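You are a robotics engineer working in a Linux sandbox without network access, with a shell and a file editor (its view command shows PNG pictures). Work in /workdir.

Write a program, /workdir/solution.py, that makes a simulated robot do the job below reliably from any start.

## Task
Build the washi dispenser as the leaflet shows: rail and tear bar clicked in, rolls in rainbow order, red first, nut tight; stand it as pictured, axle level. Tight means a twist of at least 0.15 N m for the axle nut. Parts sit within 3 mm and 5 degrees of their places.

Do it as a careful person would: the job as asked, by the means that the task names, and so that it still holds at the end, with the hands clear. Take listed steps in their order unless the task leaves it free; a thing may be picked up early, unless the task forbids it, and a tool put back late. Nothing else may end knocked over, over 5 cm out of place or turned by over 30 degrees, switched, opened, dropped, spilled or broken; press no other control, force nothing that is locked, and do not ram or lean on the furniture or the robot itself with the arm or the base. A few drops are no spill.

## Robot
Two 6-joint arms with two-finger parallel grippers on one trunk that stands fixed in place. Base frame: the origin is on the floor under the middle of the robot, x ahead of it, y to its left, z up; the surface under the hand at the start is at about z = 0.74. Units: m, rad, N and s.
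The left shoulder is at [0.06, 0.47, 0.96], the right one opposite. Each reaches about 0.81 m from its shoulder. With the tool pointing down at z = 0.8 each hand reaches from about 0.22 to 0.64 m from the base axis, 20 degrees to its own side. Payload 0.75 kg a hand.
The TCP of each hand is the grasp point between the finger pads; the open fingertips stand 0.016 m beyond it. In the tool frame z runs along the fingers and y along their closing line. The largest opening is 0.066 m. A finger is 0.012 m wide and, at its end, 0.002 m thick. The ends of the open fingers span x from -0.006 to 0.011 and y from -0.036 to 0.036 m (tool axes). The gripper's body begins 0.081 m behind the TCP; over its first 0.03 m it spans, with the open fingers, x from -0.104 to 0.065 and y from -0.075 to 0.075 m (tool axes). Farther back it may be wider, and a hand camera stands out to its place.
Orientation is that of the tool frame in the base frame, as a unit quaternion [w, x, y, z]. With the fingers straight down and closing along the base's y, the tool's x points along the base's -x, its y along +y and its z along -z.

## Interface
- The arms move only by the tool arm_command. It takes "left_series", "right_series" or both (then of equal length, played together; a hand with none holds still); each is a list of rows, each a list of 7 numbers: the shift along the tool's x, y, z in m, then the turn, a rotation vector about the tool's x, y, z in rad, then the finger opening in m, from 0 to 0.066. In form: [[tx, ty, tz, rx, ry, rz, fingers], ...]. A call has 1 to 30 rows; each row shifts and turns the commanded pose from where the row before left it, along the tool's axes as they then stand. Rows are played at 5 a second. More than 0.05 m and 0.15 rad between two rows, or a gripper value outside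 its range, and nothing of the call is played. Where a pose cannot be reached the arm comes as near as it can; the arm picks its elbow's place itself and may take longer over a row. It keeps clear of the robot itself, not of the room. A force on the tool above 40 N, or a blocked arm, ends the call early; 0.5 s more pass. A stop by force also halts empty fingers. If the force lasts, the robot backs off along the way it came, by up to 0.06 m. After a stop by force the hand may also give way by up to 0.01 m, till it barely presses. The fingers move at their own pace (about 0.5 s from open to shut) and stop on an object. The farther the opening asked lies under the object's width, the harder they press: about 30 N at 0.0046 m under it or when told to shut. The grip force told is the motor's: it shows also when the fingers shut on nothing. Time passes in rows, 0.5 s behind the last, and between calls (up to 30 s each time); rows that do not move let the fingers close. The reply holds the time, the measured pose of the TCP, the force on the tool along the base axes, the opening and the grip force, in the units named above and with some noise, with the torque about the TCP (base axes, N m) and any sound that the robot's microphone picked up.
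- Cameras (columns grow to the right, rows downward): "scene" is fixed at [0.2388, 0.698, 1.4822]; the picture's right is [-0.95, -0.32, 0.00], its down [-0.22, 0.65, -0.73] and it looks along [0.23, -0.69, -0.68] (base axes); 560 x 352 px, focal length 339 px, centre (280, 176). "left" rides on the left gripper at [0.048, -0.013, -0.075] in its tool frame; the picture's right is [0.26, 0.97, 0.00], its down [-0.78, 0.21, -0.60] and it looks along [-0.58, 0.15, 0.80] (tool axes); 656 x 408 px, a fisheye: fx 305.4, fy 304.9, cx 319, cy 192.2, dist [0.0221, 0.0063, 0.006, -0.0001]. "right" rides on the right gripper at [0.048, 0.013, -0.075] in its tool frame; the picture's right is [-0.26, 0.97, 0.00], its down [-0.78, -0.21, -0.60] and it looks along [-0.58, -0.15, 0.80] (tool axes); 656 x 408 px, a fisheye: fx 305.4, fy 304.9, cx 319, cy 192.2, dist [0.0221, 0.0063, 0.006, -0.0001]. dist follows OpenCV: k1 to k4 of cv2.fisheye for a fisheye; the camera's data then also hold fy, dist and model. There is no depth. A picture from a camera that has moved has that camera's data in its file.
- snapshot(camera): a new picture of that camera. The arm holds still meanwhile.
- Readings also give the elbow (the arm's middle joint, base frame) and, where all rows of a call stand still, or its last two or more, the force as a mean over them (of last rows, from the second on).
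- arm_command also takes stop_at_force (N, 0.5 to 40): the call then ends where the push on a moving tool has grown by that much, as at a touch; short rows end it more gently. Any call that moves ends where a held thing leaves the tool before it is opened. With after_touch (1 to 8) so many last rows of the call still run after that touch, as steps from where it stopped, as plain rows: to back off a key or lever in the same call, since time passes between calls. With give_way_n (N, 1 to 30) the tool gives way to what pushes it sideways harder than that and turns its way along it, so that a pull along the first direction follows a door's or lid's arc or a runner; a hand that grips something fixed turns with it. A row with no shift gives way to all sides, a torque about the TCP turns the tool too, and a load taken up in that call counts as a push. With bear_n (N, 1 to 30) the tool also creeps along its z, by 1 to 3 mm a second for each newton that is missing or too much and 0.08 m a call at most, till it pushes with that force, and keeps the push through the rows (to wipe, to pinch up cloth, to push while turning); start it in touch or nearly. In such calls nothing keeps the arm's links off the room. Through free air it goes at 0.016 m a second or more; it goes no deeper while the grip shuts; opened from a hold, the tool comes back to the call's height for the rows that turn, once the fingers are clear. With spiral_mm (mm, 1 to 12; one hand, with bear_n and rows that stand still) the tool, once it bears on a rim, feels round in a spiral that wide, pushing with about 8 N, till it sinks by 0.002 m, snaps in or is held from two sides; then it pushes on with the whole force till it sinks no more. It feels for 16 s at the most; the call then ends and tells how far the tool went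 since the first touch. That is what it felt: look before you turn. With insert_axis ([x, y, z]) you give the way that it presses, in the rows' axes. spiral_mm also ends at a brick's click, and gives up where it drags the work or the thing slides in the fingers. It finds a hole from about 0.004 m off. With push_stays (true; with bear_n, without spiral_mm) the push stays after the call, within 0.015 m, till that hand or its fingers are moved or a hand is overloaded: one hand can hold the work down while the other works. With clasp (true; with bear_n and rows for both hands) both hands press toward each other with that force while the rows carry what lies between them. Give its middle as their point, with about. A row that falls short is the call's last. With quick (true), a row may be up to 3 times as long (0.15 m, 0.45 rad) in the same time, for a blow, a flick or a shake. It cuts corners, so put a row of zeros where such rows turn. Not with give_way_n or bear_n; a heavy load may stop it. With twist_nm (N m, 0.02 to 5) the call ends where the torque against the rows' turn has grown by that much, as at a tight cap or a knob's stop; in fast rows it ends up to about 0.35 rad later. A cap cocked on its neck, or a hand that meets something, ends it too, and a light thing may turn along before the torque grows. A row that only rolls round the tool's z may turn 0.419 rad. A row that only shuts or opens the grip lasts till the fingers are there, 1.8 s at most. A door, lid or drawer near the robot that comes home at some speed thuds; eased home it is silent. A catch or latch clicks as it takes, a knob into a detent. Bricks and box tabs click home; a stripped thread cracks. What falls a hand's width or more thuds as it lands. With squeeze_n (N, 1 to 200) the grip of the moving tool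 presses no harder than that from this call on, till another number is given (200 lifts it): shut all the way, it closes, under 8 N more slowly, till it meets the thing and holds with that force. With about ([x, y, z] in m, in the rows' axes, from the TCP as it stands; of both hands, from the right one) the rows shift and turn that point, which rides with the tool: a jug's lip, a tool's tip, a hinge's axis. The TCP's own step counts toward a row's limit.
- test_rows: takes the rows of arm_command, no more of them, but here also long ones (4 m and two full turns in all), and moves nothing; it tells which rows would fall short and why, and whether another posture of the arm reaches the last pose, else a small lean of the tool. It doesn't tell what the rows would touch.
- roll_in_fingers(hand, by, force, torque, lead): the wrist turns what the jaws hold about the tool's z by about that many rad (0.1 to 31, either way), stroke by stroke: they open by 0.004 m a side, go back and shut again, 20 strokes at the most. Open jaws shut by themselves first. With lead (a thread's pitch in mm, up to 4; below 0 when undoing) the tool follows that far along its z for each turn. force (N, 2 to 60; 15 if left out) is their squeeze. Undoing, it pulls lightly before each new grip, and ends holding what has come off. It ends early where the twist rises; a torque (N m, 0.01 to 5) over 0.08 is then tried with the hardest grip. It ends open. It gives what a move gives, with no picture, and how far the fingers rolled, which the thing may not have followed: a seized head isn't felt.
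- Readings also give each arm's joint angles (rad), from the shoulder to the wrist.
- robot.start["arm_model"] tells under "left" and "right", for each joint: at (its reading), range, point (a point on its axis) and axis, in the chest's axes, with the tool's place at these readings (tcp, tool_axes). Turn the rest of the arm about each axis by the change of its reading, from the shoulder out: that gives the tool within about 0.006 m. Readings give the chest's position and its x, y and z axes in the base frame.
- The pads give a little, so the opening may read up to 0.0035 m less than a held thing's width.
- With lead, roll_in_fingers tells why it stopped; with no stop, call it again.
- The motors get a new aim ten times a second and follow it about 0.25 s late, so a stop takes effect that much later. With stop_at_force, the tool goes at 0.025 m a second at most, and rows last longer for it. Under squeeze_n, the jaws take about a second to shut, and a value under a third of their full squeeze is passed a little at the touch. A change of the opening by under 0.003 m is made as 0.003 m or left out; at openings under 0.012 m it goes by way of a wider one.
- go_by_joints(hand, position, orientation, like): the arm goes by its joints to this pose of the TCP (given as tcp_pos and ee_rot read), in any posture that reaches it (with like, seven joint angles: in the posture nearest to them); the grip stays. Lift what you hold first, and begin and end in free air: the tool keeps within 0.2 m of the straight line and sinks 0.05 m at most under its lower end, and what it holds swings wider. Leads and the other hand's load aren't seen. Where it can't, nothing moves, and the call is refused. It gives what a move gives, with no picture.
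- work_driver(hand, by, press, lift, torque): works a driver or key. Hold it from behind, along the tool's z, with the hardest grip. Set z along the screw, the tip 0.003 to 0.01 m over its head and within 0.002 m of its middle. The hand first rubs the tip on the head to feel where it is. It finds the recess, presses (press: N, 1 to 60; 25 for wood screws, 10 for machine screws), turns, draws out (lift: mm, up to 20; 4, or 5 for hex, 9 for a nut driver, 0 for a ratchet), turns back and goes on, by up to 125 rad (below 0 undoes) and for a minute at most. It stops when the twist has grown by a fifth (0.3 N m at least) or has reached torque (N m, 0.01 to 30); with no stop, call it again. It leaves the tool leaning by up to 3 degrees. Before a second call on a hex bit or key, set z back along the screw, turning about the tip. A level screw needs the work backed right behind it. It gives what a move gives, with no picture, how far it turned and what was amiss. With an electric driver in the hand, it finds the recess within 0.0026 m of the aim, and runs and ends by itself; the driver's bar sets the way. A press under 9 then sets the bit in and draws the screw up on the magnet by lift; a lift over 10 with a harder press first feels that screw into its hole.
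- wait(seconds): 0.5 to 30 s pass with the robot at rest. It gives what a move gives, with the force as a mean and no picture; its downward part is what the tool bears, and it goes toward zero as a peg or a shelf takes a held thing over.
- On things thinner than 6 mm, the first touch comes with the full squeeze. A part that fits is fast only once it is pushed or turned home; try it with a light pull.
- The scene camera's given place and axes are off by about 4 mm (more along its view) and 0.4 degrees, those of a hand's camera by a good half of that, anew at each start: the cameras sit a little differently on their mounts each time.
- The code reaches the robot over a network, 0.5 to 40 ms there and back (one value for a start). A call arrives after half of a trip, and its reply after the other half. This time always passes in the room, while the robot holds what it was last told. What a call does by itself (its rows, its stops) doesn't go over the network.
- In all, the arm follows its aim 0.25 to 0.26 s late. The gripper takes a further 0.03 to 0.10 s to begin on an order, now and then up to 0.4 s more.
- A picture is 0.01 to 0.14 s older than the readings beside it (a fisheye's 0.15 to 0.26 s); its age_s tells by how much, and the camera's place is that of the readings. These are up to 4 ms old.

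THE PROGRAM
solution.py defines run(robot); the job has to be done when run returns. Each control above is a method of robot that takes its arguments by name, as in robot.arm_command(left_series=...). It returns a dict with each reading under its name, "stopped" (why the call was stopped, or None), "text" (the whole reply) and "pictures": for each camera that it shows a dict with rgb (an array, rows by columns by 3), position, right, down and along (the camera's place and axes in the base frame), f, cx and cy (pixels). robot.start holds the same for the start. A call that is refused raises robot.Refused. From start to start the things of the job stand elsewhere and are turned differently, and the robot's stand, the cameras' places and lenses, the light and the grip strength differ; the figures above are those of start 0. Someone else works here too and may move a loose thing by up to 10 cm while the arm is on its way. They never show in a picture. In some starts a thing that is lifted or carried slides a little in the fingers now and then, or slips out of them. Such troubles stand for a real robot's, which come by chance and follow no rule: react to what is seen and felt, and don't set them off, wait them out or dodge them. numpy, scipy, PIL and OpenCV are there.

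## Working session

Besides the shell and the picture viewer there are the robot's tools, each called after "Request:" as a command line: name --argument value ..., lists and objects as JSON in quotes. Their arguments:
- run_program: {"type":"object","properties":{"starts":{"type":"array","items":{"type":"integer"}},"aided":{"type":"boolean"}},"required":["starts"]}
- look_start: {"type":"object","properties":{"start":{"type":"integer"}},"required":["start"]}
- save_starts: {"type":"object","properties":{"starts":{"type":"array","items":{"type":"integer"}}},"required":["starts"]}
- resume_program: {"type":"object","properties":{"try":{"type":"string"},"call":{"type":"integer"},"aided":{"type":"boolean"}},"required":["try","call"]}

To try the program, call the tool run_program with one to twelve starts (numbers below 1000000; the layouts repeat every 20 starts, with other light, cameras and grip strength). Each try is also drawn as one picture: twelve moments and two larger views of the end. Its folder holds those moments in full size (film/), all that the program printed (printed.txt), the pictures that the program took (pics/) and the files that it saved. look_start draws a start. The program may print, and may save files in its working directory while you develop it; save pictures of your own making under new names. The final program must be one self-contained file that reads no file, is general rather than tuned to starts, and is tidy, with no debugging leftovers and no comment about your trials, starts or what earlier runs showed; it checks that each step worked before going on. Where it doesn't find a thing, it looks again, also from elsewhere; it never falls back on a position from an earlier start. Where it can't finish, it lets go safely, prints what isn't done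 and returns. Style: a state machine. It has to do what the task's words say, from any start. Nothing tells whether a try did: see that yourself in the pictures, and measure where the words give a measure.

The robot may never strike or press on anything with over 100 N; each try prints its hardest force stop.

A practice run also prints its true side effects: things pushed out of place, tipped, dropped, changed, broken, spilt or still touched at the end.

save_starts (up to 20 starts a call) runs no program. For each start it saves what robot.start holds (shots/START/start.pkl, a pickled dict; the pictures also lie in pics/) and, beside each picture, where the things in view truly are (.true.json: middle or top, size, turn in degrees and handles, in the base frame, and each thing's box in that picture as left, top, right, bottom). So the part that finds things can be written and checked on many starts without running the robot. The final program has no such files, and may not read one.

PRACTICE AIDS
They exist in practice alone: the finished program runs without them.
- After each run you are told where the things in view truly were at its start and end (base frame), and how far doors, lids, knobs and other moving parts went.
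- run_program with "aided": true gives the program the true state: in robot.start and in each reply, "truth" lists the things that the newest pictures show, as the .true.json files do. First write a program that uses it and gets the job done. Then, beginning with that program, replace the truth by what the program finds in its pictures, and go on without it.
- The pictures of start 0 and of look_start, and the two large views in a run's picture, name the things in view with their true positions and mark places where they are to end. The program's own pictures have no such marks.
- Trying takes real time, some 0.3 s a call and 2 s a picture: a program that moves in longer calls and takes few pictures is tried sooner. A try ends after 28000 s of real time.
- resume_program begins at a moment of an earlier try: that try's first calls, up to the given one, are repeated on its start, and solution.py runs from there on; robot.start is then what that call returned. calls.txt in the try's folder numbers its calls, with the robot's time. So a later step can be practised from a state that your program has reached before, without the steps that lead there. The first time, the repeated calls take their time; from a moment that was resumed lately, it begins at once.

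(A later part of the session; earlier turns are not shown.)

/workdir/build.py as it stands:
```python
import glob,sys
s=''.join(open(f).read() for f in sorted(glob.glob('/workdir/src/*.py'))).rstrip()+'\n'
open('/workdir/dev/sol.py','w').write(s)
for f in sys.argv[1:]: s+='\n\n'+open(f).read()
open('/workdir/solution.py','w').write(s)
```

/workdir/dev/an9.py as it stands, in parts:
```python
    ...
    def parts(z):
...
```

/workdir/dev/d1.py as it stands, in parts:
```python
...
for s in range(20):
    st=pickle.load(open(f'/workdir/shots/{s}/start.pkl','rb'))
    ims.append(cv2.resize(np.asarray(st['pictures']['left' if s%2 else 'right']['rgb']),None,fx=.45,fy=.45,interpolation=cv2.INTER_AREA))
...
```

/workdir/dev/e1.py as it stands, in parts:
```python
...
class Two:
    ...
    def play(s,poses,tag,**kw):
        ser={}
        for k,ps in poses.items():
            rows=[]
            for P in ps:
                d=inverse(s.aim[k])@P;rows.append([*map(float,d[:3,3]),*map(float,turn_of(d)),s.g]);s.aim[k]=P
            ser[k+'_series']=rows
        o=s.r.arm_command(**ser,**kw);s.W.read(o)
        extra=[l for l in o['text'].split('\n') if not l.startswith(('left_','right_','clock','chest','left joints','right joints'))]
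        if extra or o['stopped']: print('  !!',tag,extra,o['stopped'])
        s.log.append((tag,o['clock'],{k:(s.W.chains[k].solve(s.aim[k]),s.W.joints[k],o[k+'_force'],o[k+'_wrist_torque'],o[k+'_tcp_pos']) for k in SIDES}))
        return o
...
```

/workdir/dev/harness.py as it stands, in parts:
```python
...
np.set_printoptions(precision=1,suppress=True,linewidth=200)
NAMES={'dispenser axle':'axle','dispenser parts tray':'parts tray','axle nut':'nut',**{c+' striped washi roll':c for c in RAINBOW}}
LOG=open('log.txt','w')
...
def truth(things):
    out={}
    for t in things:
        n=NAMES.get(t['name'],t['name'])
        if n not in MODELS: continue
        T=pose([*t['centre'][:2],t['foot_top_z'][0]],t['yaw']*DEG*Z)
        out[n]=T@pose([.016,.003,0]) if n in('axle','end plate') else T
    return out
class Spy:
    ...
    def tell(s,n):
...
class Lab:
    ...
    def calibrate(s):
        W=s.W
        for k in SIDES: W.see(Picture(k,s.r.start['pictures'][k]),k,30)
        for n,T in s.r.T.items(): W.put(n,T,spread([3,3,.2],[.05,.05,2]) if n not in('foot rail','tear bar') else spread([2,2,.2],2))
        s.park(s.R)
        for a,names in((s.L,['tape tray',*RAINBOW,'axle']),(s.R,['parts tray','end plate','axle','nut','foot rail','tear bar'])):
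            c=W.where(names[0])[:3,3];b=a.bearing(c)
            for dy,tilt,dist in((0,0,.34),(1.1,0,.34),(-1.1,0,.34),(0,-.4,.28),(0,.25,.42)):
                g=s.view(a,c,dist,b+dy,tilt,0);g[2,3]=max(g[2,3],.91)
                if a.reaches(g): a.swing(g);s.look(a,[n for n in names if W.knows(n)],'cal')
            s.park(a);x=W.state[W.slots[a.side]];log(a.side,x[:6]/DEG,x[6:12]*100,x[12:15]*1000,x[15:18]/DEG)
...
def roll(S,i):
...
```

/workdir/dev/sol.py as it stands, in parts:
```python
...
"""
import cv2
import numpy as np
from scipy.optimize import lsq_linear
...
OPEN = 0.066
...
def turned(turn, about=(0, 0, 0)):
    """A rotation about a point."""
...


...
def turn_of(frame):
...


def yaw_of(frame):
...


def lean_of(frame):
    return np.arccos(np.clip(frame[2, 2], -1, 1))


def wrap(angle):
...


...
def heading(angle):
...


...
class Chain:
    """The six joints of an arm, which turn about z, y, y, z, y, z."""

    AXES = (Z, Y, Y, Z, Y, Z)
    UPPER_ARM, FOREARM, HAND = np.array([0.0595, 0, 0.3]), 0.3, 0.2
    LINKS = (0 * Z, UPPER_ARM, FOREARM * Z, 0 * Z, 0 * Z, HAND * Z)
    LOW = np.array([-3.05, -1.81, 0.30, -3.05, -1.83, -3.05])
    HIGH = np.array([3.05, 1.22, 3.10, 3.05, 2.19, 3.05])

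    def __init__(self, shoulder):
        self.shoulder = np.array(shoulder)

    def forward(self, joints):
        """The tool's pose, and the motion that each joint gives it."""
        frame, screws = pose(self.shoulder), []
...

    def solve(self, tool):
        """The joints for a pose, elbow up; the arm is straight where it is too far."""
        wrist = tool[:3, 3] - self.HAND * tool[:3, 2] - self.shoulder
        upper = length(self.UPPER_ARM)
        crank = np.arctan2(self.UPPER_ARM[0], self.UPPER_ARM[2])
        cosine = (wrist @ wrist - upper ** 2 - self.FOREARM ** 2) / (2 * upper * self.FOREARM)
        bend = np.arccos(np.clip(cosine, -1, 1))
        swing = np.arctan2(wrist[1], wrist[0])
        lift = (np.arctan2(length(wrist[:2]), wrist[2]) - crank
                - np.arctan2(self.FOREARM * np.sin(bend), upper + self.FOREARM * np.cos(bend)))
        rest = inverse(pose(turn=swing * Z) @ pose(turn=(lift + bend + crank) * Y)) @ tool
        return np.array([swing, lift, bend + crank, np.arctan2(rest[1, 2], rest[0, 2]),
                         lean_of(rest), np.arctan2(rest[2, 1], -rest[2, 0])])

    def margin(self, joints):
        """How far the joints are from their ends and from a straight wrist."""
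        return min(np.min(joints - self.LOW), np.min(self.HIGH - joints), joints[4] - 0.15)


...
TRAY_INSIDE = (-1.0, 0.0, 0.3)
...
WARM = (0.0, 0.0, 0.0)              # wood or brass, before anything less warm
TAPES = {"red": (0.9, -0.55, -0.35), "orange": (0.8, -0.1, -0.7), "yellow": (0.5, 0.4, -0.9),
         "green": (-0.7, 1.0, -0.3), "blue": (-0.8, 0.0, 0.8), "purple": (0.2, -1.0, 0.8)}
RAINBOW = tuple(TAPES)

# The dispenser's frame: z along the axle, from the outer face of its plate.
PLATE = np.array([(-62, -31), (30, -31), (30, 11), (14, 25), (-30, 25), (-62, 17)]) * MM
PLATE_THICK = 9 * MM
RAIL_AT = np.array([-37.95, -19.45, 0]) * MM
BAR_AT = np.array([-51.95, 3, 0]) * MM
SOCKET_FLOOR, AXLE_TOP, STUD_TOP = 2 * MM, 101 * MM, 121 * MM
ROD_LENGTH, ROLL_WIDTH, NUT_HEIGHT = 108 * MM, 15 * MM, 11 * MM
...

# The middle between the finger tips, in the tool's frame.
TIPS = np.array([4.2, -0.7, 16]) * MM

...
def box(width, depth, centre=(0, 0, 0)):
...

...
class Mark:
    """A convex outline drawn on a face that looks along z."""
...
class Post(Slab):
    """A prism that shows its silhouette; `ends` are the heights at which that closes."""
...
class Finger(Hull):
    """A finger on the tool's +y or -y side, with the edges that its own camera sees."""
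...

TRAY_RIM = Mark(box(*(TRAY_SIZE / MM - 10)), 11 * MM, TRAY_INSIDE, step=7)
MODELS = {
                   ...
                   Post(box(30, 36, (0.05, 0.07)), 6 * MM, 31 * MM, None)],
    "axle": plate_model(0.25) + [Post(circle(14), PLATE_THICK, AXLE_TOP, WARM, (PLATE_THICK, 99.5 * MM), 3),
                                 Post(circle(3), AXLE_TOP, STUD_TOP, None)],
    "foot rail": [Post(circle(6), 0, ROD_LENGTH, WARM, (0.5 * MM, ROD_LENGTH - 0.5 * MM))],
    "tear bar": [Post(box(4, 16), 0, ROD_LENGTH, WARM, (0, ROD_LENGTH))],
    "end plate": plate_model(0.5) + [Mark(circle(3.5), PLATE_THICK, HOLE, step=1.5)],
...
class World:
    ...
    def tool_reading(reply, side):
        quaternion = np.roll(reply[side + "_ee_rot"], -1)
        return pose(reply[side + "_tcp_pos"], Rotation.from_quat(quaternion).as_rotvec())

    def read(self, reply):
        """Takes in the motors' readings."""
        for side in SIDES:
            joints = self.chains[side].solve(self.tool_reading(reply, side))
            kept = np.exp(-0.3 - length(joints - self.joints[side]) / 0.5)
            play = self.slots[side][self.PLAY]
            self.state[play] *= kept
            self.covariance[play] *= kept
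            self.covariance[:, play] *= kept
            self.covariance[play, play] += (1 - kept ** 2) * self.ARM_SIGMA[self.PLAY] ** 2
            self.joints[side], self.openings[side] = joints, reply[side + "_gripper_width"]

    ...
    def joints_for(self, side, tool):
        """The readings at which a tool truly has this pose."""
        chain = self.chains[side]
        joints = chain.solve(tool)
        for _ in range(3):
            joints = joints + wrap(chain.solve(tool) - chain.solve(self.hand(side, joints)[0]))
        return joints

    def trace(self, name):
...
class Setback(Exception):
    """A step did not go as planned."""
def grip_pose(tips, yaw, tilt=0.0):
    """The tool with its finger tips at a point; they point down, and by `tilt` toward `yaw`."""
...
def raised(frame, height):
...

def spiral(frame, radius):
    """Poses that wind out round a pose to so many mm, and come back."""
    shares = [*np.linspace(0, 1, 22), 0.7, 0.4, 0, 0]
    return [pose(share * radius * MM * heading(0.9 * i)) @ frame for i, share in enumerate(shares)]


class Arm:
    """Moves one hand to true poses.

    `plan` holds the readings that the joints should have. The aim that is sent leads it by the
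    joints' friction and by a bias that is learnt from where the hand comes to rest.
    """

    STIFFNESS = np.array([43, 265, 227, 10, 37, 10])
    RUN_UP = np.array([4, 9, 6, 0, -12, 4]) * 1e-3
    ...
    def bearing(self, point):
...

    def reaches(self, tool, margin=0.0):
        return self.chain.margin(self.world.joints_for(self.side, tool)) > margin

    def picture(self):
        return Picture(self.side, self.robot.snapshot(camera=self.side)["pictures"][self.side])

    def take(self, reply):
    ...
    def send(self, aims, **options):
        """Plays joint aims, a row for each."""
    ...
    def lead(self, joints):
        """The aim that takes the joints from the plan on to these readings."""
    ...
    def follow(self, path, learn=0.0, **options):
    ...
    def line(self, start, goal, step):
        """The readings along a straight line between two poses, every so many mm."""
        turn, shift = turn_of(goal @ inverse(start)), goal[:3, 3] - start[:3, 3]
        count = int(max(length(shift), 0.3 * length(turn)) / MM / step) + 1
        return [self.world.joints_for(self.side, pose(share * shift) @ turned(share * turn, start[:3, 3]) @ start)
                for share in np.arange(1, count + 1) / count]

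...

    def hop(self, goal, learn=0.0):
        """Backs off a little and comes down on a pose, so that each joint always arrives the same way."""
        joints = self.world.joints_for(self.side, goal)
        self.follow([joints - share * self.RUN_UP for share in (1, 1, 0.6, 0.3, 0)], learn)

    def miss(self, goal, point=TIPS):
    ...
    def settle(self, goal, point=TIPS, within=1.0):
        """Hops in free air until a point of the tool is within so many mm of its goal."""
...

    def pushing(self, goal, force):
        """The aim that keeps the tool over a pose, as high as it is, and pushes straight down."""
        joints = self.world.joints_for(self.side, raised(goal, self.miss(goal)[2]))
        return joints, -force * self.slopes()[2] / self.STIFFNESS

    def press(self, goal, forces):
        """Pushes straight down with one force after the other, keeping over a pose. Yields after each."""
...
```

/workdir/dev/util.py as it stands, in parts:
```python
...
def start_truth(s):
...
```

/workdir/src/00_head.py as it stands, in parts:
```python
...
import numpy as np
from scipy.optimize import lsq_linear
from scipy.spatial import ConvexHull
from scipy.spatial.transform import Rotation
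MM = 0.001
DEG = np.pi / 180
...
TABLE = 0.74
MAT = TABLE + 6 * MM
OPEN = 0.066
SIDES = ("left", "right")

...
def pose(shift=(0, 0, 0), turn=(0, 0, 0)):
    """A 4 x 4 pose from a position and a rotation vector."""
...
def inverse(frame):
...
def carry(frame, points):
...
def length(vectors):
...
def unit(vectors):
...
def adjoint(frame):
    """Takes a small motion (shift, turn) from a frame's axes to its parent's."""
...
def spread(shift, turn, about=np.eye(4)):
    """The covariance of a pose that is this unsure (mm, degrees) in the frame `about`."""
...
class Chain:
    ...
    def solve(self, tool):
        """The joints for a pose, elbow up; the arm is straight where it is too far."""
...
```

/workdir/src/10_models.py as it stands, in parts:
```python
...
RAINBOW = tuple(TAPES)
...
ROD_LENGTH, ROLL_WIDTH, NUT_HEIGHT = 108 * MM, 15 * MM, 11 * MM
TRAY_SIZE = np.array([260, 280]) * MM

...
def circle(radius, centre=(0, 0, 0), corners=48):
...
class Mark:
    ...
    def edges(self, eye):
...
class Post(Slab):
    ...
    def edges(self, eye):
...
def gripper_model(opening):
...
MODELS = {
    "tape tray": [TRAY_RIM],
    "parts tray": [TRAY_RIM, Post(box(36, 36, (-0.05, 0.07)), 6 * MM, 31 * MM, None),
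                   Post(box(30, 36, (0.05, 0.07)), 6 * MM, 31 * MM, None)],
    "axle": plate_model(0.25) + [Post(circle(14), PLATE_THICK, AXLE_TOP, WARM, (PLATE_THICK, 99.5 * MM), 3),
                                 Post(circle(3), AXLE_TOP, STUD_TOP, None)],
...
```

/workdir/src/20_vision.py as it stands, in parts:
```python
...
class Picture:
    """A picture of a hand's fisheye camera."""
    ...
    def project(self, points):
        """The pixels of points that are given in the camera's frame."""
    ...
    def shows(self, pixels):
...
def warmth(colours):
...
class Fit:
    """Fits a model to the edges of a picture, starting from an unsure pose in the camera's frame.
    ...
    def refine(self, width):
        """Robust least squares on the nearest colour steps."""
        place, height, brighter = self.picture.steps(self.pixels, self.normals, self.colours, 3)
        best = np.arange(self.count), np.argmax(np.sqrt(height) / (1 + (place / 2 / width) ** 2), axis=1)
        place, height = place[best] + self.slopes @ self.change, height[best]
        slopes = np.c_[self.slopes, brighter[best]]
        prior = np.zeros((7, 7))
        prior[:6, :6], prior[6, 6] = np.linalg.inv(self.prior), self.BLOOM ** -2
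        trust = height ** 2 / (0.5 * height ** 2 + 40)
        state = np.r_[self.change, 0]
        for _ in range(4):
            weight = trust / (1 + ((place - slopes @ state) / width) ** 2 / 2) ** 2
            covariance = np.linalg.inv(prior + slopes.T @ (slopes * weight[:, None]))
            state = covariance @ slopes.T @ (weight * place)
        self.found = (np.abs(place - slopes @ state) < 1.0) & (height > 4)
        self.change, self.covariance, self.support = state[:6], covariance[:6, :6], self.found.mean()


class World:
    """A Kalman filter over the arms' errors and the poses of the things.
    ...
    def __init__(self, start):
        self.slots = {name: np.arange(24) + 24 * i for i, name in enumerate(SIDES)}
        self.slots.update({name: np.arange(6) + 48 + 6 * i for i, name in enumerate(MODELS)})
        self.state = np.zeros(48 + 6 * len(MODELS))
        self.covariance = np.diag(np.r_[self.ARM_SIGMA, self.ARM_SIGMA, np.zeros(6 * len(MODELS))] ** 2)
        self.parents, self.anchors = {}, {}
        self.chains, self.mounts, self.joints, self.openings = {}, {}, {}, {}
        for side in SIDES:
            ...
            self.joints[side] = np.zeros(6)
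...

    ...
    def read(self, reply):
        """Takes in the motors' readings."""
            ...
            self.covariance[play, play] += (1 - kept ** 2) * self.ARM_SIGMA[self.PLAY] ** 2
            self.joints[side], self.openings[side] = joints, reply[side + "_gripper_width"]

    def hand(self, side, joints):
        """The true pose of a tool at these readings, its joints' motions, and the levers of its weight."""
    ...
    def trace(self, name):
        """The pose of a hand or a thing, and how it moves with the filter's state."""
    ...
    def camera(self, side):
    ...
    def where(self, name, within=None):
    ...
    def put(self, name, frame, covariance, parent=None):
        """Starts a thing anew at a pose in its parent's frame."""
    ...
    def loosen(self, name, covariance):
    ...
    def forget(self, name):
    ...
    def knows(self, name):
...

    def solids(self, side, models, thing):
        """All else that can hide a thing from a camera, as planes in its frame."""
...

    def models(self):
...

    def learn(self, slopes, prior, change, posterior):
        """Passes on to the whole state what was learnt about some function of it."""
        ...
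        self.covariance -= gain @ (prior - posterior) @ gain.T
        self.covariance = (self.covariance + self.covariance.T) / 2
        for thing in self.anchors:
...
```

View /workdir/view/a.png

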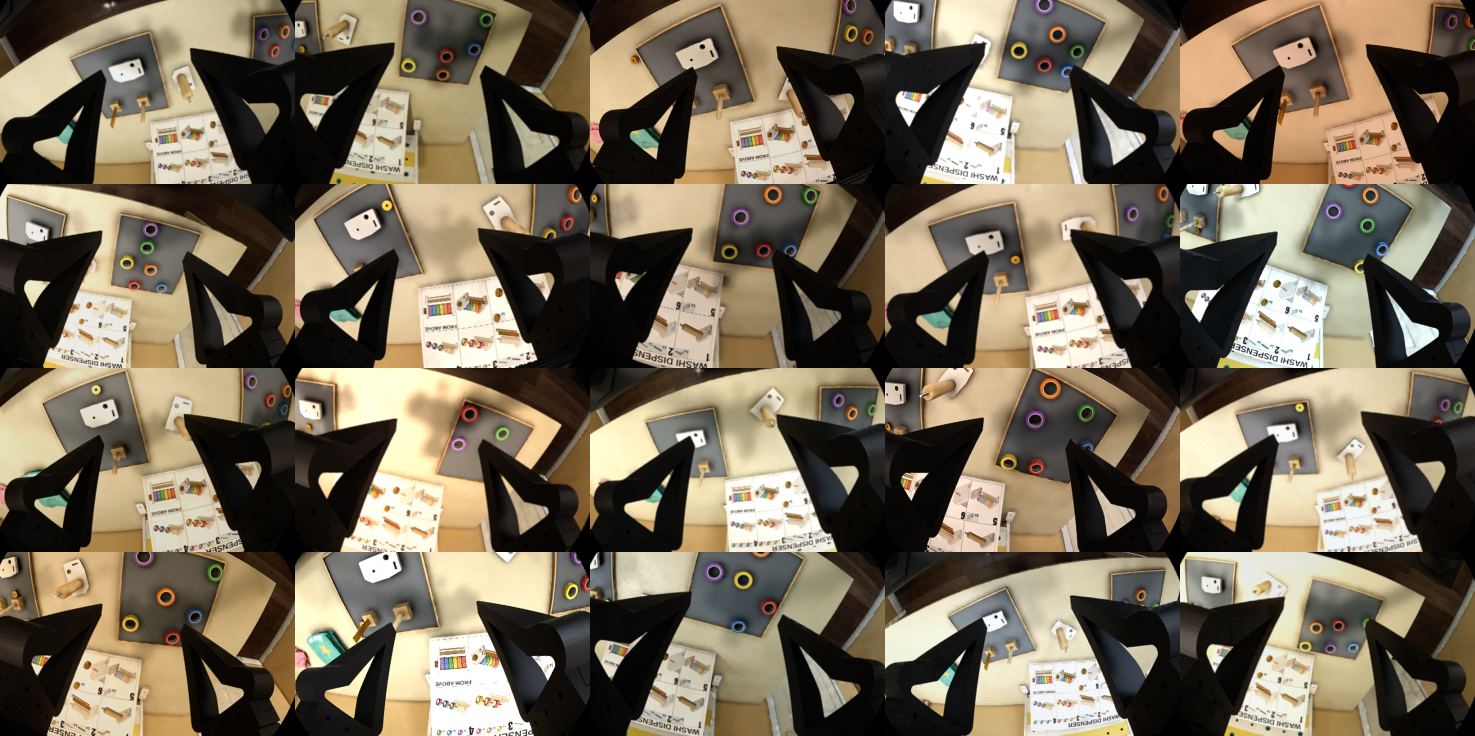

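```bash
cd /workdir && df -h . | tail -1 && mkdir -p old && cp -r src old/src1 && cp dev/harness.py old/harness1.py && python3 - <<'EOF'
s=open('src/20_vision.py').read()
s=s.replace("self.found.mean()","self.found.sum() / (self.count + 4)").replace("""        self.change, self.covariance, self.support = state[:6], covariance[:6, :6], self.found.sum() / (self.count + 4)
""","""        self.change, self.covariance = state[:6], covariance[:6, :6]
        self.support = self.found.sum() / (self.count + 4)
""")
s=s.replace("""        self.parents, self.anchors = {}, {}
""","""        self.parents, self.anchors, self.models = {}, {}, dict(MODELS)
""").replace("""reply[side + "_gripper_width"]
""","""reply[side + "_gripper_width"]
            self.models[side] = gripper_model(self.openings[side])
""")
a=s.index("    def solids(");b=s.index("    def learn(")
s=s[:a]+'''    def solids(self, frame, but):
        """The solid parts of all hands and things but some, as planes in a frame."""
        result = []
        for name in (*SIDES, *self.anchors):
            if name not in but:
                back = inverse(self.where(name)) @ frame
                result += [part.planes @ back for part in self.models[name] if part.planes is not None]
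        return result

    def fit(self, picture, name, reach):
        """Fits a thing to a picture without believing the result yet."""
        (camera, camera_slopes), (frame, slopes) = self.camera(picture.side), self.trace(name)
        slopes = adjoint(inverse(frame)) @ (slopes - camera_slopes)
        fit = Fit(picture, self.models[name], inverse(camera) @ frame, slopes @ self.covariance @ slopes.T,
                  self.solids(camera, but=[name]), reach)
        return fit, slopes

    def see_fingers(self, picture):
        fit, slopes = self.fit(picture, picture.side, 30)
        if fit.support > 0.5:
            self.learn(slopes, fit)

    def see(self, picture, name, guesses, support=0.45, reach=16):
        """Learns from a picture where a thing is. None if it is out of view, False if it does not show.

        Each guess is a pose in the parent's frame and a further doubt. The first is the likeliest.
        """
        before = chosen = self.anchors[name], self.covariance
        best, in_view = None, False
        for rank, (anchor, doubt) in enumerate(guesses):
            self.anchors[name], self.covariance = anchor, before[1].copy()
            self.loosen(name, doubt)
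            fit, slopes = self.fit(picture, name, reach)
            in_view |= rank == 0 and fit.count >= 30
            worth = fit.support - 0.06 * (rank > 0)
            if worth > support and fit.count >= 16 and fit.surprise < 6:
                support, best, chosen = worth, (slopes, fit), (anchor, self.covariance)
        self.anchors[name], self.covariance = chosen
        if best:
            self.learn(*best)
            return True
        return False if in_view else None

    def learn(self, slopes, fit):
        """Passes on to the whole state what a fit has told about one pose."""
        gain = np.linalg.solve(fit.prior, slopes @ self.covariance).T
        self.state += gain @ fit.change
        self.covariance -= gain @ (fit.prior - fit.covariance) @ gain.T
'''+s[s.index("        self.covariance = (self.covariance + self.covariance.T) / 2"):]
s=s.rstrip()+'''

    def gap(self, tray, points):
        """How far points are outside a tray, seen from above."""
        return np.max(np.abs(carry(inverse(self.where(tray)), points)[..., :2]) - TRAY_SIZE / 2, axis=-1)

    def floor(self, point):
        return MAT if any(self.knows(tray) and self.gap(tray, point) < 0 for tray in TRAYS) else TABLE


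'''
open('src/20_vision.py','w').write(s)
s=open('src/10_models.py').read()
s=s.replace('''TRAY_SIZE = ''','''TRAYS = ("tape tray", "parts tray")
TRAY_SIZE = ''')
open('src/10_models.py','w').write(s)
s=open('src/00_head.py').read().replace("from scipy.optimize import lsq_linear\n","")
open('src/00_head.py','w').write(s)
open('src/25_search.py','w').write('''def matches(picture, camera, model, rest, yaws, floor, cell, most=5):
    """The poses on the bench at which a model's outline, seen from above, best matches a picture."""
    rows = np.vstack([part.edges(carry(inverse(rest), 10 * Z)) for part in model])
    points, outward = carry(rest, rows[:, :3]), unit(rows[:, 6:9] @ rest[:2, :3].T)
    height = np.median(points[:, 2])
    level = np.abs(points[:, 2] - height) < 4 * MM
    colours, colour_of = np.unique(rows[level, 9:], axis=0, return_inverse=True)

    grid = np.stack(np.meshgrid(*(np.arange(*ends, cell) for ends in BENCH), floor + height, indexing="ij"), axis=3)
    pixels = picture.project(carry(inverse(camera), grid[:, :, 0]))
    above, shown = cv2.GaussianBlur(picture.colours(pixels), (0, 0), 0.8), picture.shows(pixels)
    border = int(length(points[:, :2]).max() / cell) + 2
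    falls = []
    for colour in colours:
        fall = -np.array(np.gradient(above @ colour if colour.any() else 100 * warmth(above)), np.float32)
        fall *= shown / (np.hypot(*fall) + 3)
        falls.append(np.pad(fall, ((0, 0), (border, border), (border, border))))

    best, best_yaw = np.zeros(shown.shape, np.float32), np.zeros(shown.shape)
    for yaw in yaws:
        turn, score = pose(turn=yaw * Z)[:2, :2], np.zeros_like(best)
        cells = np.rint(points[level, :2] @ turn.T / cell).astype(int) + border
        for (i, j), (a, b), k in zip(cells, outward[level] @ turn.T, colour_of.ravel()):
            fall = falls[k][:, i:i + best.shape[0], j:j + best.shape[1]]
            score += cv2.addWeighted(fall[0], a, fall[1], b, 0)
        best_yaw[score > best] = yaw
        best = np.maximum(best, score)
    peaks = np.argwhere((best > 0) & (best == cv2.dilate(best, np.ones((9, 9)))))
    peaks = sorted(map(tuple, peaks), key=lambda peak: -best[peak])[:most]
    return [pose(grid[peak][0] - height * Z, best_yaw[peak] * Z) @ rest for peak in peaks]


''')
s=open('src/00_head.py').read().replace("OPEN = 0.066\n","BENCH = ((0.15, 0.72), (-0.56, 0.56))\nOPEN = 0.066\n")
open('src/00_head.py','w').write(s)
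EOF
python3 build.py; cat > dev/d2.py <<'EOF'
from util import *
import copy
hues={c:[] for c in RAINBOW}
for s in range(20):
    st=pickle.load(open(f'/workdir/shots/{s}/start.pkl','rb'));T=start_truth(s);W=World(st);out=[]
    for side,tray,names in(('left','tape tray',RAINBOW),('right','parts tray',['axle','end plate','nut'])):
        p=Picture(side,st['pictures'][side]);W.see_fingers(p);t0=time.time()
        C=matches(p,W.camera(side)[0],MODELS[tray],np.eye(4),np.arange(-114,-65,6)*DEG,TABLE,8*MM,3)
        C=[c for c in C if (c[1,3]>0)==(side=='left')]
        W.put(tray,C[0],spread(0,0));ok=W.see(p,tray,[(c,spread([20,20,.2],[.05,.05,5])) for c in C],.6,40)
        out.append('| %s %s'%(ok,np.round((W.where(tray)[:2,3]-T[tray][:2,3])/MM)))
        for n in names:
            if n not in T: continue
            t0=time.time();C=matches(p,W.camera(side)[0],MODELS[n],np.eye(4),np.arange(0,360,6)*DEG if n in('axle','end plate') else [0],T[n][2,3],2*MM);dt=time.time()-t0
            G=W.where(tray)@inverse(T[tray])@T[n];r=[]
            for c in C:
                W.put(n,c,spread([3,3,1.5],[1,1,4]));f,_=W.fit(p,n,16);r.append((length(c[:2,3]-G[:2,3])<.015,f.support,f.count))
            W.forget(n);good=[i for i,x in enumerate(r) if x[0]]
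            out.append('%s %s/%.2f'%(n[:2],'%d:%.2f'%(good[0],r[good[0]][1]) if good else '-',max([x[1] for x in r if not x[0] and x[2]>=16]+[0])))
            if good and n in RAINBOW and r[good[0]][2]>50:
                u=p.project(carry(inverse(W.camera(side)[0])@C[good[0]],np.c_[circle(19.2),np.full(48,.015)]));c=np.median(p.colours(u[None])[0],axis=0)
                hues[n].append(int(np.arctan2(3**.5*(c[1]-c[2]),2*c[0]-c[1]-c[2])/DEG))
    print(s,*out)
print(dt)
for c in hues: print(c,sorted(hues[c]))
EOF
cd dev && time OMP_NUM_THREADS=1 python3 d2.py
```

```text
/dev/vda        252G  2.1G   80G   3% /
0 | True [-3. 17.] re 0:0.94/0.94 or 0:0.94/0.94 ye 1:0.94/0.94 gr 0:0.94/0.55 bl 2:0.00/0.94 pu 0:0.94/0.94 | True [2. 6.] ax 1:0.97/0.48 en 0:0.95/0.57 nu -/0.34
1 | True [-9. 16.] re 0:0.94/0.95 or 2:0.94/0.94 ye 0:0.94/0.94 gr 0:0.94/0.54 bl 0:0.82/0.95 pu 0:0.95/0.93 | True [-2. -0.] ax 1:0.98/0.42 en 0:0.97/0.82 nu 0:0.87/0.37
2 | True [16. -4.] re 0:0.94/0.95 or 1:0.94/0.95 ye 0:0.95/0.94 gr 0:0.89/0.94 bl 0:0.94/0.89 pu 2:0.93/0.93 | True [-1.  4.] ax -/0.38 en 0:0.92/0.55 nu 0:0.85/0.40
3 | True [-2.  2.] re 1:0.94/0.94 or 0:0.94/0.94 ye 0:0.94/0.94 gr 0:0.94/0.78 bl 0:0.88/0.93 pu 0:0.93/0.94 | True [2. 3.] ax 1:0.96/0.51 en 0:0.97/0.91 nu -/0.65
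4 | True [17.  5.] re 1:0.94/0.95 or 0:0.95/0.94 ye 1:0.94/0.95 gr 0:0.92/0.70 bl 0:0.89/0.95 pu 0:0.95/0.86 | True [ -8. -12.] ax -/0.38 en 0:0.94/0.37 nu 0:0.28/0.43
5 | True [  0. -12.] re 1:0.94/0.95 or 0:0.94/0.94 ye 0:0.94/0.94 gr 0:0.94/0.91 bl 0:0.93/0.95 pu 0:0.95/0.91 | True [-0. 11.] ax 1:0.98/0.52 en 0:0.97/0.75 nu 0:0.89/0.38
6 | True [-4.  1.] re 1:0.95/0.95 or 0:0.95/0.95 ye 1:0.95/0.95 gr 0:0.94/0.75 bl 0:0.86/0.36 pu -/0.95 | True [ 7. -0.] ax 1:0.97/0.43 en 0:0.97/0.73 nu 0:0.76/0.63
7 | True [-2.  2.] re 1:0.94/0.95 or 0:0.95/0.94 ye 1:0.94/0.95 gr 0:0.94/0.82 bl 0:0.89/0.95 pu 0:0.95/0.94 | True [-2. -3.] ax 1:0.97/0.43 en 0:0.97/0.84 nu 0:0.77/0.67
8 | True [-4. -1.] re 1:0.94/0.95 or 0:0.95/0.94 ye 1:0.94/0.95 gr 0:0.94/0.92 bl 0:0.94/0.95 pu 0:0.95/0.94 | True [-2.  1.] ax 1:0.95/0.34 en 0:0.87/0.82 nu 0:0.79/0.52
9 | True [-3. -4.] re -/0.95 or 0:0.95/0.88 ye 2:0.88/0.95 gr 0:0.95/0.92 bl 0:0.94/0.95 pu 0:0.95/0.94 | True [ 7. -3.] ax 1:0.94/0.43 en 0:0.97/0.69 nu -/0.45
10 | True [-2.  6.] re 0:0.95/0.94 or 1:0.94/0.95 ye 1:0.94/0.95 gr 0:0.94/0.90 bl 0:0.94/0.82 pu 0:0.95/0.94 | True [-3.  4.] ax 1:0.97/0.46 en 0:0.97/0.73 nu 0:0.85/0.42
11 | True [1. 4.] re 0:0.94/0.94 or -/0.94 ye -/0.94 gr 0:0.94/0.33 bl -/0.79 pu 0:0.94/0.94 | True [-16.  10.] ax 1:0.97/0.62 en 0:0.92/0.62 nu 0:0.89/0.00
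12 | True [ 0. -2.] re 1:0.94/0.94 or 0:0.94/0.94 ye 1:0.94/0.94 gr 0:0.87/0.61 bl 0:0.81/0.95 pu 0:0.95/0.86 | True [-8. -2.] ax 0:0.97/0.62 en 1:0.87/0.78 nu -/0.52
13 | True [-4. -4.] re 1:0.94/0.95 or 0:0.95/0.94 ye 1:0.94/0.95 gr 0:0.94/0.83 bl 1:0.83/0.95 pu 0:0.95/0.86 | True [6. 2.] ax 1:0.98/0.48 en 0:0.96/0.80 nu 0:0.92/0.65
14 | True [-15.   8.] re 0:0.92/0.94 or 1:0.94/0.94 ye 1:0.94/0.94 gr 0:0.94/0.31 bl 1:0.76/0.94 pu 0:0.94/0.92 | True [-12.  -2.] ax 1:0.98/0.69 en 0:0.96/0.76 nu 0:0.69/0.66
15 | True [-6. -4.] re 1:0.93/0.95 or 0:0.95/0.94 ye 1:0.94/0.95 gr 0:0.94/0.94 bl 0:0.94/0.90 pu 2:0.93/0.94 | True [-9.  5.] ax 1:0.97/0.48 en 0:0.97/0.86 nu 3:0.78/0.50
16 | True [-1.  2.] re 0:0.95/0.95 or -/0.95 ye 0:0.95/0.95 gr -/0.95 bl 0:0.95/0.41 pu -/0.95 | True [-2. -7.] ax -/0.38 en 0:0.97/0.59 nu -/0.65
17 | True [3. 1.] re 0:0.94/0.95 or -/0.95 ye 0:0.95/0.94 gr -/0.89 bl 0:0.94/0.95 pu 0:0.95/0.94 | True [ 2. -0.] ax -/0.54 en 0:0.97/0.51 nu 0:0.92/0.39
18 | True [ 9. -3.] re 1:0.94/0.94 or 0:0.94/0.94 ye 0:0.94/0.94 gr 0:0.90/0.87 bl 0:0.93/0.94 pu 0:0.94/0.94 | True [ -4. -12.] ax 0:0.96/0.52 en 0:0.82/0.76 nu -/0.44
19 | True [-10.  -8.] re 0:0.94/0.94 or 0:0.94/0.94 ye 2:0.75/0.94 gr 0:0.00/0.80 bl 0:0.90/0.59 pu 0:0.92/0.94 | True [-2. -5.] ax 1:0.97/0.49 en 0:0.97/0.62 nu -/0.35
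0.037507057189941406
red [3, 3, 3, 4, 4, 4, 4, 4, 4, 5, 5, 5, 6, 6, 6, 6, 7, 8]
orange [23, 23, 24, 24, 24, 24, 25, 25, 25, 26, 26, 26, 27, 27, 28, 32, 32]
yellow [44, 45, 45, 46, 46, 47, 48, 48, 48, 49, 49, 50, 51, 52, 52, 53, 55, 59]
green [95, 98, 100, 102, 103, 104, 105, 105, 105, 109, 110, 110, 120]
blue [-152, -151, -150, -150, -149, -149, -148, -148, -146, -146, -146, -145, -144, -142]
purple [-92, -86, -86, -83, -83, -77, -77, -73, -71, -69, -69, -68, -68, -66, -66, -47, -47]
real	0m52.265s
user	0m51.120s
sys	0m0.955s
```

```bash
cd /workdir && python3 - <<'EOF'
s=open('src/00_head.py').read()
s=s.replace('''import cv2
''','''from dataclasses import dataclass
from enum import Enum

import cv2
''')
s=s.replace("bend = np.arccos(np.clip(cosine, -1, 1))","bend = np.arccos(np.clip(cosine, -1, np.cos(least_bend)))")
s=s.replace('''    def solve(self, tool):
        """The joints for a pose, elbow up; the arm is straight where it is too far."""''','''    def solve(self, tool, least_bend=0.0):
        """The joints for a pose, elbow up; the tool stays short of one that is too far."""''')
s=s.replace("LOW = np.array([-3.05, -1.81, 0.30,","LOW = np.array([-3.05, -1.81, 0.48,").replace("joints[4] - 0.15)","joints[4] - 0.2)")
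s=s.replace('''def lean_of(frame):''','''def upright(frame):
    """The base's axes at a frame's origin, as that frame sees them."""
    return pose(turn=-turn_of(frame))


def lean_of(frame):''')
open('src/00_head.py','w').write(s)

s=open('src/20_vision.py').read()
s=s.replace('''        joints = chain.solve(tool)
        for _ in range(3):
            joints = joints + wrap(chain.solve(tool) - chain.solve(self.hand(side, joints)[0]))
        return joints
''','''        joints = wanted = chain.solve(tool, least_bend=0.24)
        for _ in range(3):
            joints = wrap(joints + wanted - chain.solve(self.hand(side, joints)[0]))
        return joints
''')
s=s.replace('''        """Takes in the motors' readings."""
''','''        """Takes in the motors' readings."""
        self.pictures = {}
''')
open('src/20_vision.py','w').write(s)

s=open('src/10_models.py').read()
s=s.replace('''RAINBOW = tuple(TAPES)
''','''RAINBOW = tuple(TAPES)
HUES = np.array([5, 26, 50, 105, 212, 290]) * DEG
''')
a=s.index("TRAY_RIM = ");b=s.index('    "axle": plate_model')
s=s[:a]+'''def tray_model():
    width, depth = TRAY_SIZE / MM
    walls = [outline for sign in (-1, 1) for outline in (box(5, depth, sign * (width - 5) / 2 * MM * X),
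                                                         box(width, 5, sign * (depth - 5) / 2 * MM * Y))]
    return ([Mark(box(width - 10, depth - 10), 11 * MM, TRAY_INSIDE, step=7)]
            + [Post(outline, 0, 11 * MM, None) for outline in walls])


MODELS = {
    "tape tray": tray_model(),
    "parts tray": tray_model() + [Post(box(36, 36, STANDS["foot rail"]), 6 * MM, 31 * MM, None),
                                  Post(box(30, 36, STANDS["tear bar"]), 6 * MM, 31 * MM, None)],
'''+s[b:]
s=s.replace('''
# The middle between''','''STANDS = {"foot rail": np.array([-50, 70, 6]) * MM, "tear bar": np.array([50, 70, 6]) * MM}

# The middle between''')
s=s.rstrip()+'''


@dataclass(frozen=True)
class Part:
    """How a part is handled; lengths in mm, angles in degrees."""

    side: str               # the hand that takes it
    grip: tuple             # where the finger tips go, in the part's frame
    width: float            # what the fingers read when they hold it
    opening: float
    seat: tuple = (0, 0, 0)  # where it is let go, in the dispenser's frame
    mouth: float = 0        # the height at which it starts to go on or in
    facing: float = 0       # the way the hand faces then
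    period: float = 0       # the turn after which it looks the same; 0 for a round one
    squeeze: float = 200


PARTS = {
    "axle": Part("right", (0, 0, 85), 27.4, 50, period=360),
    "foot rail": Part("right", (0, 0, 74), 10.8, 24, (*RAIL_AT[:2] / MM, 3), 9, 90),
    "tear bar": Part("right", (0, 0, 84), 3.2, 16, (*BAR_AT[:2] / MM, 3), 9, 90, 180),
    **{name: Part("left", (0, 0, 3.5), 43, 56, (0, 0, 9 + 15 * i), 101, 15, squeeze=12)
       for i, name in enumerate(RAINBOW)},
    "end plate": Part("right", (-18, -3, -8), 55, 66, (0, 0, 101), 121, 180, 360),
    "nut": Part("right", (0, 0, 2), 22.7, 34, (0, 0, 117), 121, 140),
}


'''
open('src/10_models.py','w').write(s)

s=open('src/25_search.py').read()
s+='''def tape_colour(picture, roll):
    """The colour of the roll that has this pose in the camera's frame, if the picture shows one."""
    pixels = picture.project(carry(roll, np.c_[circle(19.2), np.full(48, ROLL_WIDTH)]))
    red, green, blue = picture.colours(pixels[None])[0].T
    chroma = (2 * red - green - blue + 1j * np.sqrt(3) * (green - blue)) * picture.shows(pixels)
    if abs(chroma.mean()) < 12:
        return None
    return RAINBOW[np.argmin(np.abs(wrap(HUES - np.angle(chroma.mean()))))]


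'''
open('src/25_search.py','w').write(s)

s=open('src/30_arm.py').read()
a=s.index("def spiral(");b=s.index("class Arm")
s=s[:a]+s[b:]
s=s.replace('''    def reaches(self, tool, margin=0.0):
        return self.chain.margin(self.world.joints_for(self.side, tool)) > margin

    def picture(self):
        return Picture(self.side, self.robot.snapshot(camera=self.side)["pictures"][self.side])
''','''    def reaches(self, *tools):
        return all(self.chain.margin(self.world.joints_for(self.side, tool)) > 0.06 for tool in tools)

    def leaning(self, tips, yaw, least=0):
        """The most upright tool that reaches a point, and some way above it."""
        for tilt in range(least, 45, 3):
            tool = grip_pose(tips, yaw, tilt * DEG)
            if self.reaches(tool, raised(tool, 25)):
                return tool
        raise Setback(f"the {self.side} hand does not reach")

    def viewing(self, point, turn=0, tilt=0, distance=0.32, rise=0.2):
        """The tool whose camera looks at a point, which shows by `rise` above the picture's middle."""
        tool = grip_pose(point, self.bearing(point) + turn * DEG, tilt * DEG)
        camera = tool @ self.world.mounts[self.side]
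        tool = pose(point - carry(camera, distance * unit(Z - rise * Y))) @ tool
        wrist = carry(tool, -Chain.HAND * Z)
        cramped = max(0, 0.15 - (wrist - self.chain.shoulder) @ heading(self.bearing(point)))
        return pose(cramped * heading(self.bearing(point)) + max(0, 0.92 - tool[2, 3]) * Z) @ tool

    def picture(self):
        if self.side not in self.world.pictures:
            data = self.robot.snapshot(camera=self.side)["pictures"][self.side]
            self.world.pictures[self.side] = Picture(self.side, data)
        return self.world.pictures[self.side]
''')
a=s.index("        return [self.world.joints_for(self.side, pose(share * shift)");b=s.index("    def hop(")
s=s[:a]+'''        path = np.array([self.world.joints_for(self.side, pose(share * shift) @ turned(share * turn, start[:3, 3]) @ start)
                         for share in np.linspace(0, 1, count + 1)])
        if np.max(np.abs(np.diff(path[:, 5]))) > 3:
            path[:, 5] = np.linspace(path[0, 5], path[-1, 5], count + 1)
        path[:, 5] = np.clip(path[:, 5], Chain.LOW[5], Chain.HIGH[5])
        return path[1:]

    def move(self, *goals, step=25, learn=0.0, **options):
        """Goes through poses on straight lines."""
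        path = [joints for ends in zip((self.planned, *goals), goals) for joints in self.line(*ends, step)]
        self.follow(path, learn, **options)

    def travel(self, goal, height):
        """Goes to a pose, crossing over with the finger tips at least this high."""
        if np.max(np.abs(self.world.joints_for(self.side, goal) - self.plan)) < 0.02:
            return
        over = [pose(max(0, height - carry(tool, TIPS)[2]) * Z) @ tool for tool in (self.planned, goal)]
        self.move(*over, goal, step=30, learn=0.5)

'''+s[b:]
a=s.index("    def pushing(");
s=s[:a]+'''    def press(self, goal, forces, wiggle=0):
        """Pushes straight down with one force after the other, keeping over a pose. Yields after each."""
        drift = np.zeros(6)
        for force in forces:
            drift[:3] -= 0.5 * np.linalg.solve(self.slopes()[:, :3], self.miss(goal) * [MM, MM, 0])
            self.plan = self.world.joints_for(self.side, raised(goal, self.miss(goal)[2]))
            aim = self.lead(self.plan) + drift - force * self.slopes()[2] / self.STIFFNESS
            turns = (0.5, 1, 0.5, 0, -0.5, -1, -0.5, 0) if wiggle else (0,)
            self.send([(self.aim + aim) / 2, aim, *(aim + [0, 0, 0, 0, 0, turn * wiggle * DEG] for turn in turns)])
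            yield force

    def sink(self, goal, force, most, wiggle=0):
        """Comes down on a pose and pushes lightly until the hand rests. Tells how many mm it sank below."""
        self.hop(goal)
        sunk = -np.inf
        for _ in self.press(goal, [force] * 8, wiggle):
            before, sunk = sunk, -self.miss(goal)[2]
            if sunk > most or sunk < before + 0.5:
                break
        return sunk

    def ease(self):
        """Stops pushing."""
        self.send([self.lead(self.plan)] * 2)

    def fingers(self, opening, squeeze=200):
        self.grip = opening
        self.send([self.aim] * 3, squeeze_n=squeeze)


'''
open('src/30_arm.py','w').write(s)
EOF
cat > src/40_bench.py <<'EOF'
# -------------------------------------------------------------------- skills

def hand_points(opening):
    """Points on the fingers and under the gripper's body, in the tool's frame, and the room that each needs."""
    shares = np.array([(a, b, c) for a in np.linspace(0, 1, 5) for b in (0, 1) for c in (0, 0.08, 0.16, 0.3, 0.5, 0.75, 1)])
    across, out, up = shares.T[:, :, None]
    fingers = []
    for sign in (-1, 1):
        tip, root = Finger(sign, opening).corners.reshape(2, 4, 3)
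        corners = [(1 - up) * low + up * high for low, high in zip(tip, root)]
        fingers.append(corners[0] + across * (corners[1] - corners[0]) + out * (corners[3] - corners[0]))
    body = [(x, y, -81) for x in range(-104, 66, 12) for y in range(-72, 73, 12)]
    camera = [(x, y, -58) for x in range(30, 70, 12) for y in range(-30, 31, 12)]
    points = np.vstack([*fingers, np.array(body + camera) * MM])
    return points, np.where(points[:, 2] < -50 * MM, 8 * MM, 0)


class Bench:
    """What the two hands can do with the parts: see, find, fetch, thread and set down."""

    OVERHEAD = TABLE + 150 * MM
    FACING = -93 * DEG

    def __init__(self, robot):
        self.world = World(robot.start)
        self.left, self.right = self.arms = [Arm(robot, self.world, side) for side in SIDES]
        self.homes, self.last_seen = {}, {}

    def hands_for(self, name):
        """The hand that works on a part, and the one that looks on."""
        return self.arms if PARTS[name].side == "left" else self.arms[::-1]

    def load(self, arm):
        """The part that a hand has taken, if any."""
        return next((name for name in self.world.anchors if self.world.parents[name] == arm.side), None)

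    def holds(self, arm, name):
        return self.load(arm) == name and -2.5 < arm.opening / MM - PARTS[name].width < 4

    def lose(self, name):
        self.last_seen[name] = self.world.where(name)[:3, 3]
        self.world.put(name, self.world.where(name), spread(5, 5))
        if name != "axle":
            self.world.forget(name)

    def site(self, yaw=FACING, ahead=0.0, outline=PLATE):
        """The place between the trays that suits both arms best."""
        x = max(self.world.where("parts tray")[0, 3] - 0.09, 0.33) + ahead
        corners = np.c_[outline, np.zeros(len(outline))]

        def cost(frame):
            gap = min(self.world.gap(tray, carry(frame, corners)).min() for tray in TRAYS)
            left, right = (length((frame[:3, 3] - arm.chain.shoulder)[:2]) for arm in self.arms)
            return max(left, right + 0.05) + 3 * max(0, 0.02 - gap)

        return min((pose((x, y, TABLE), yaw * Z) for y in np.arange(-0.15, 0.15, 0.005)), key=cost)

    # moving

    def travel(self, arm, goal):
        """Takes a hand and its load to a pose, over all that stands on the bench."""
        name = self.load(arm)
        hang = max(0, arm.tips[2] - self.world.where(name)[2, 3]) if name else 0
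        arm.travel(goal, self.OVERHEAD + hang)

    def stand_by(self, arm):
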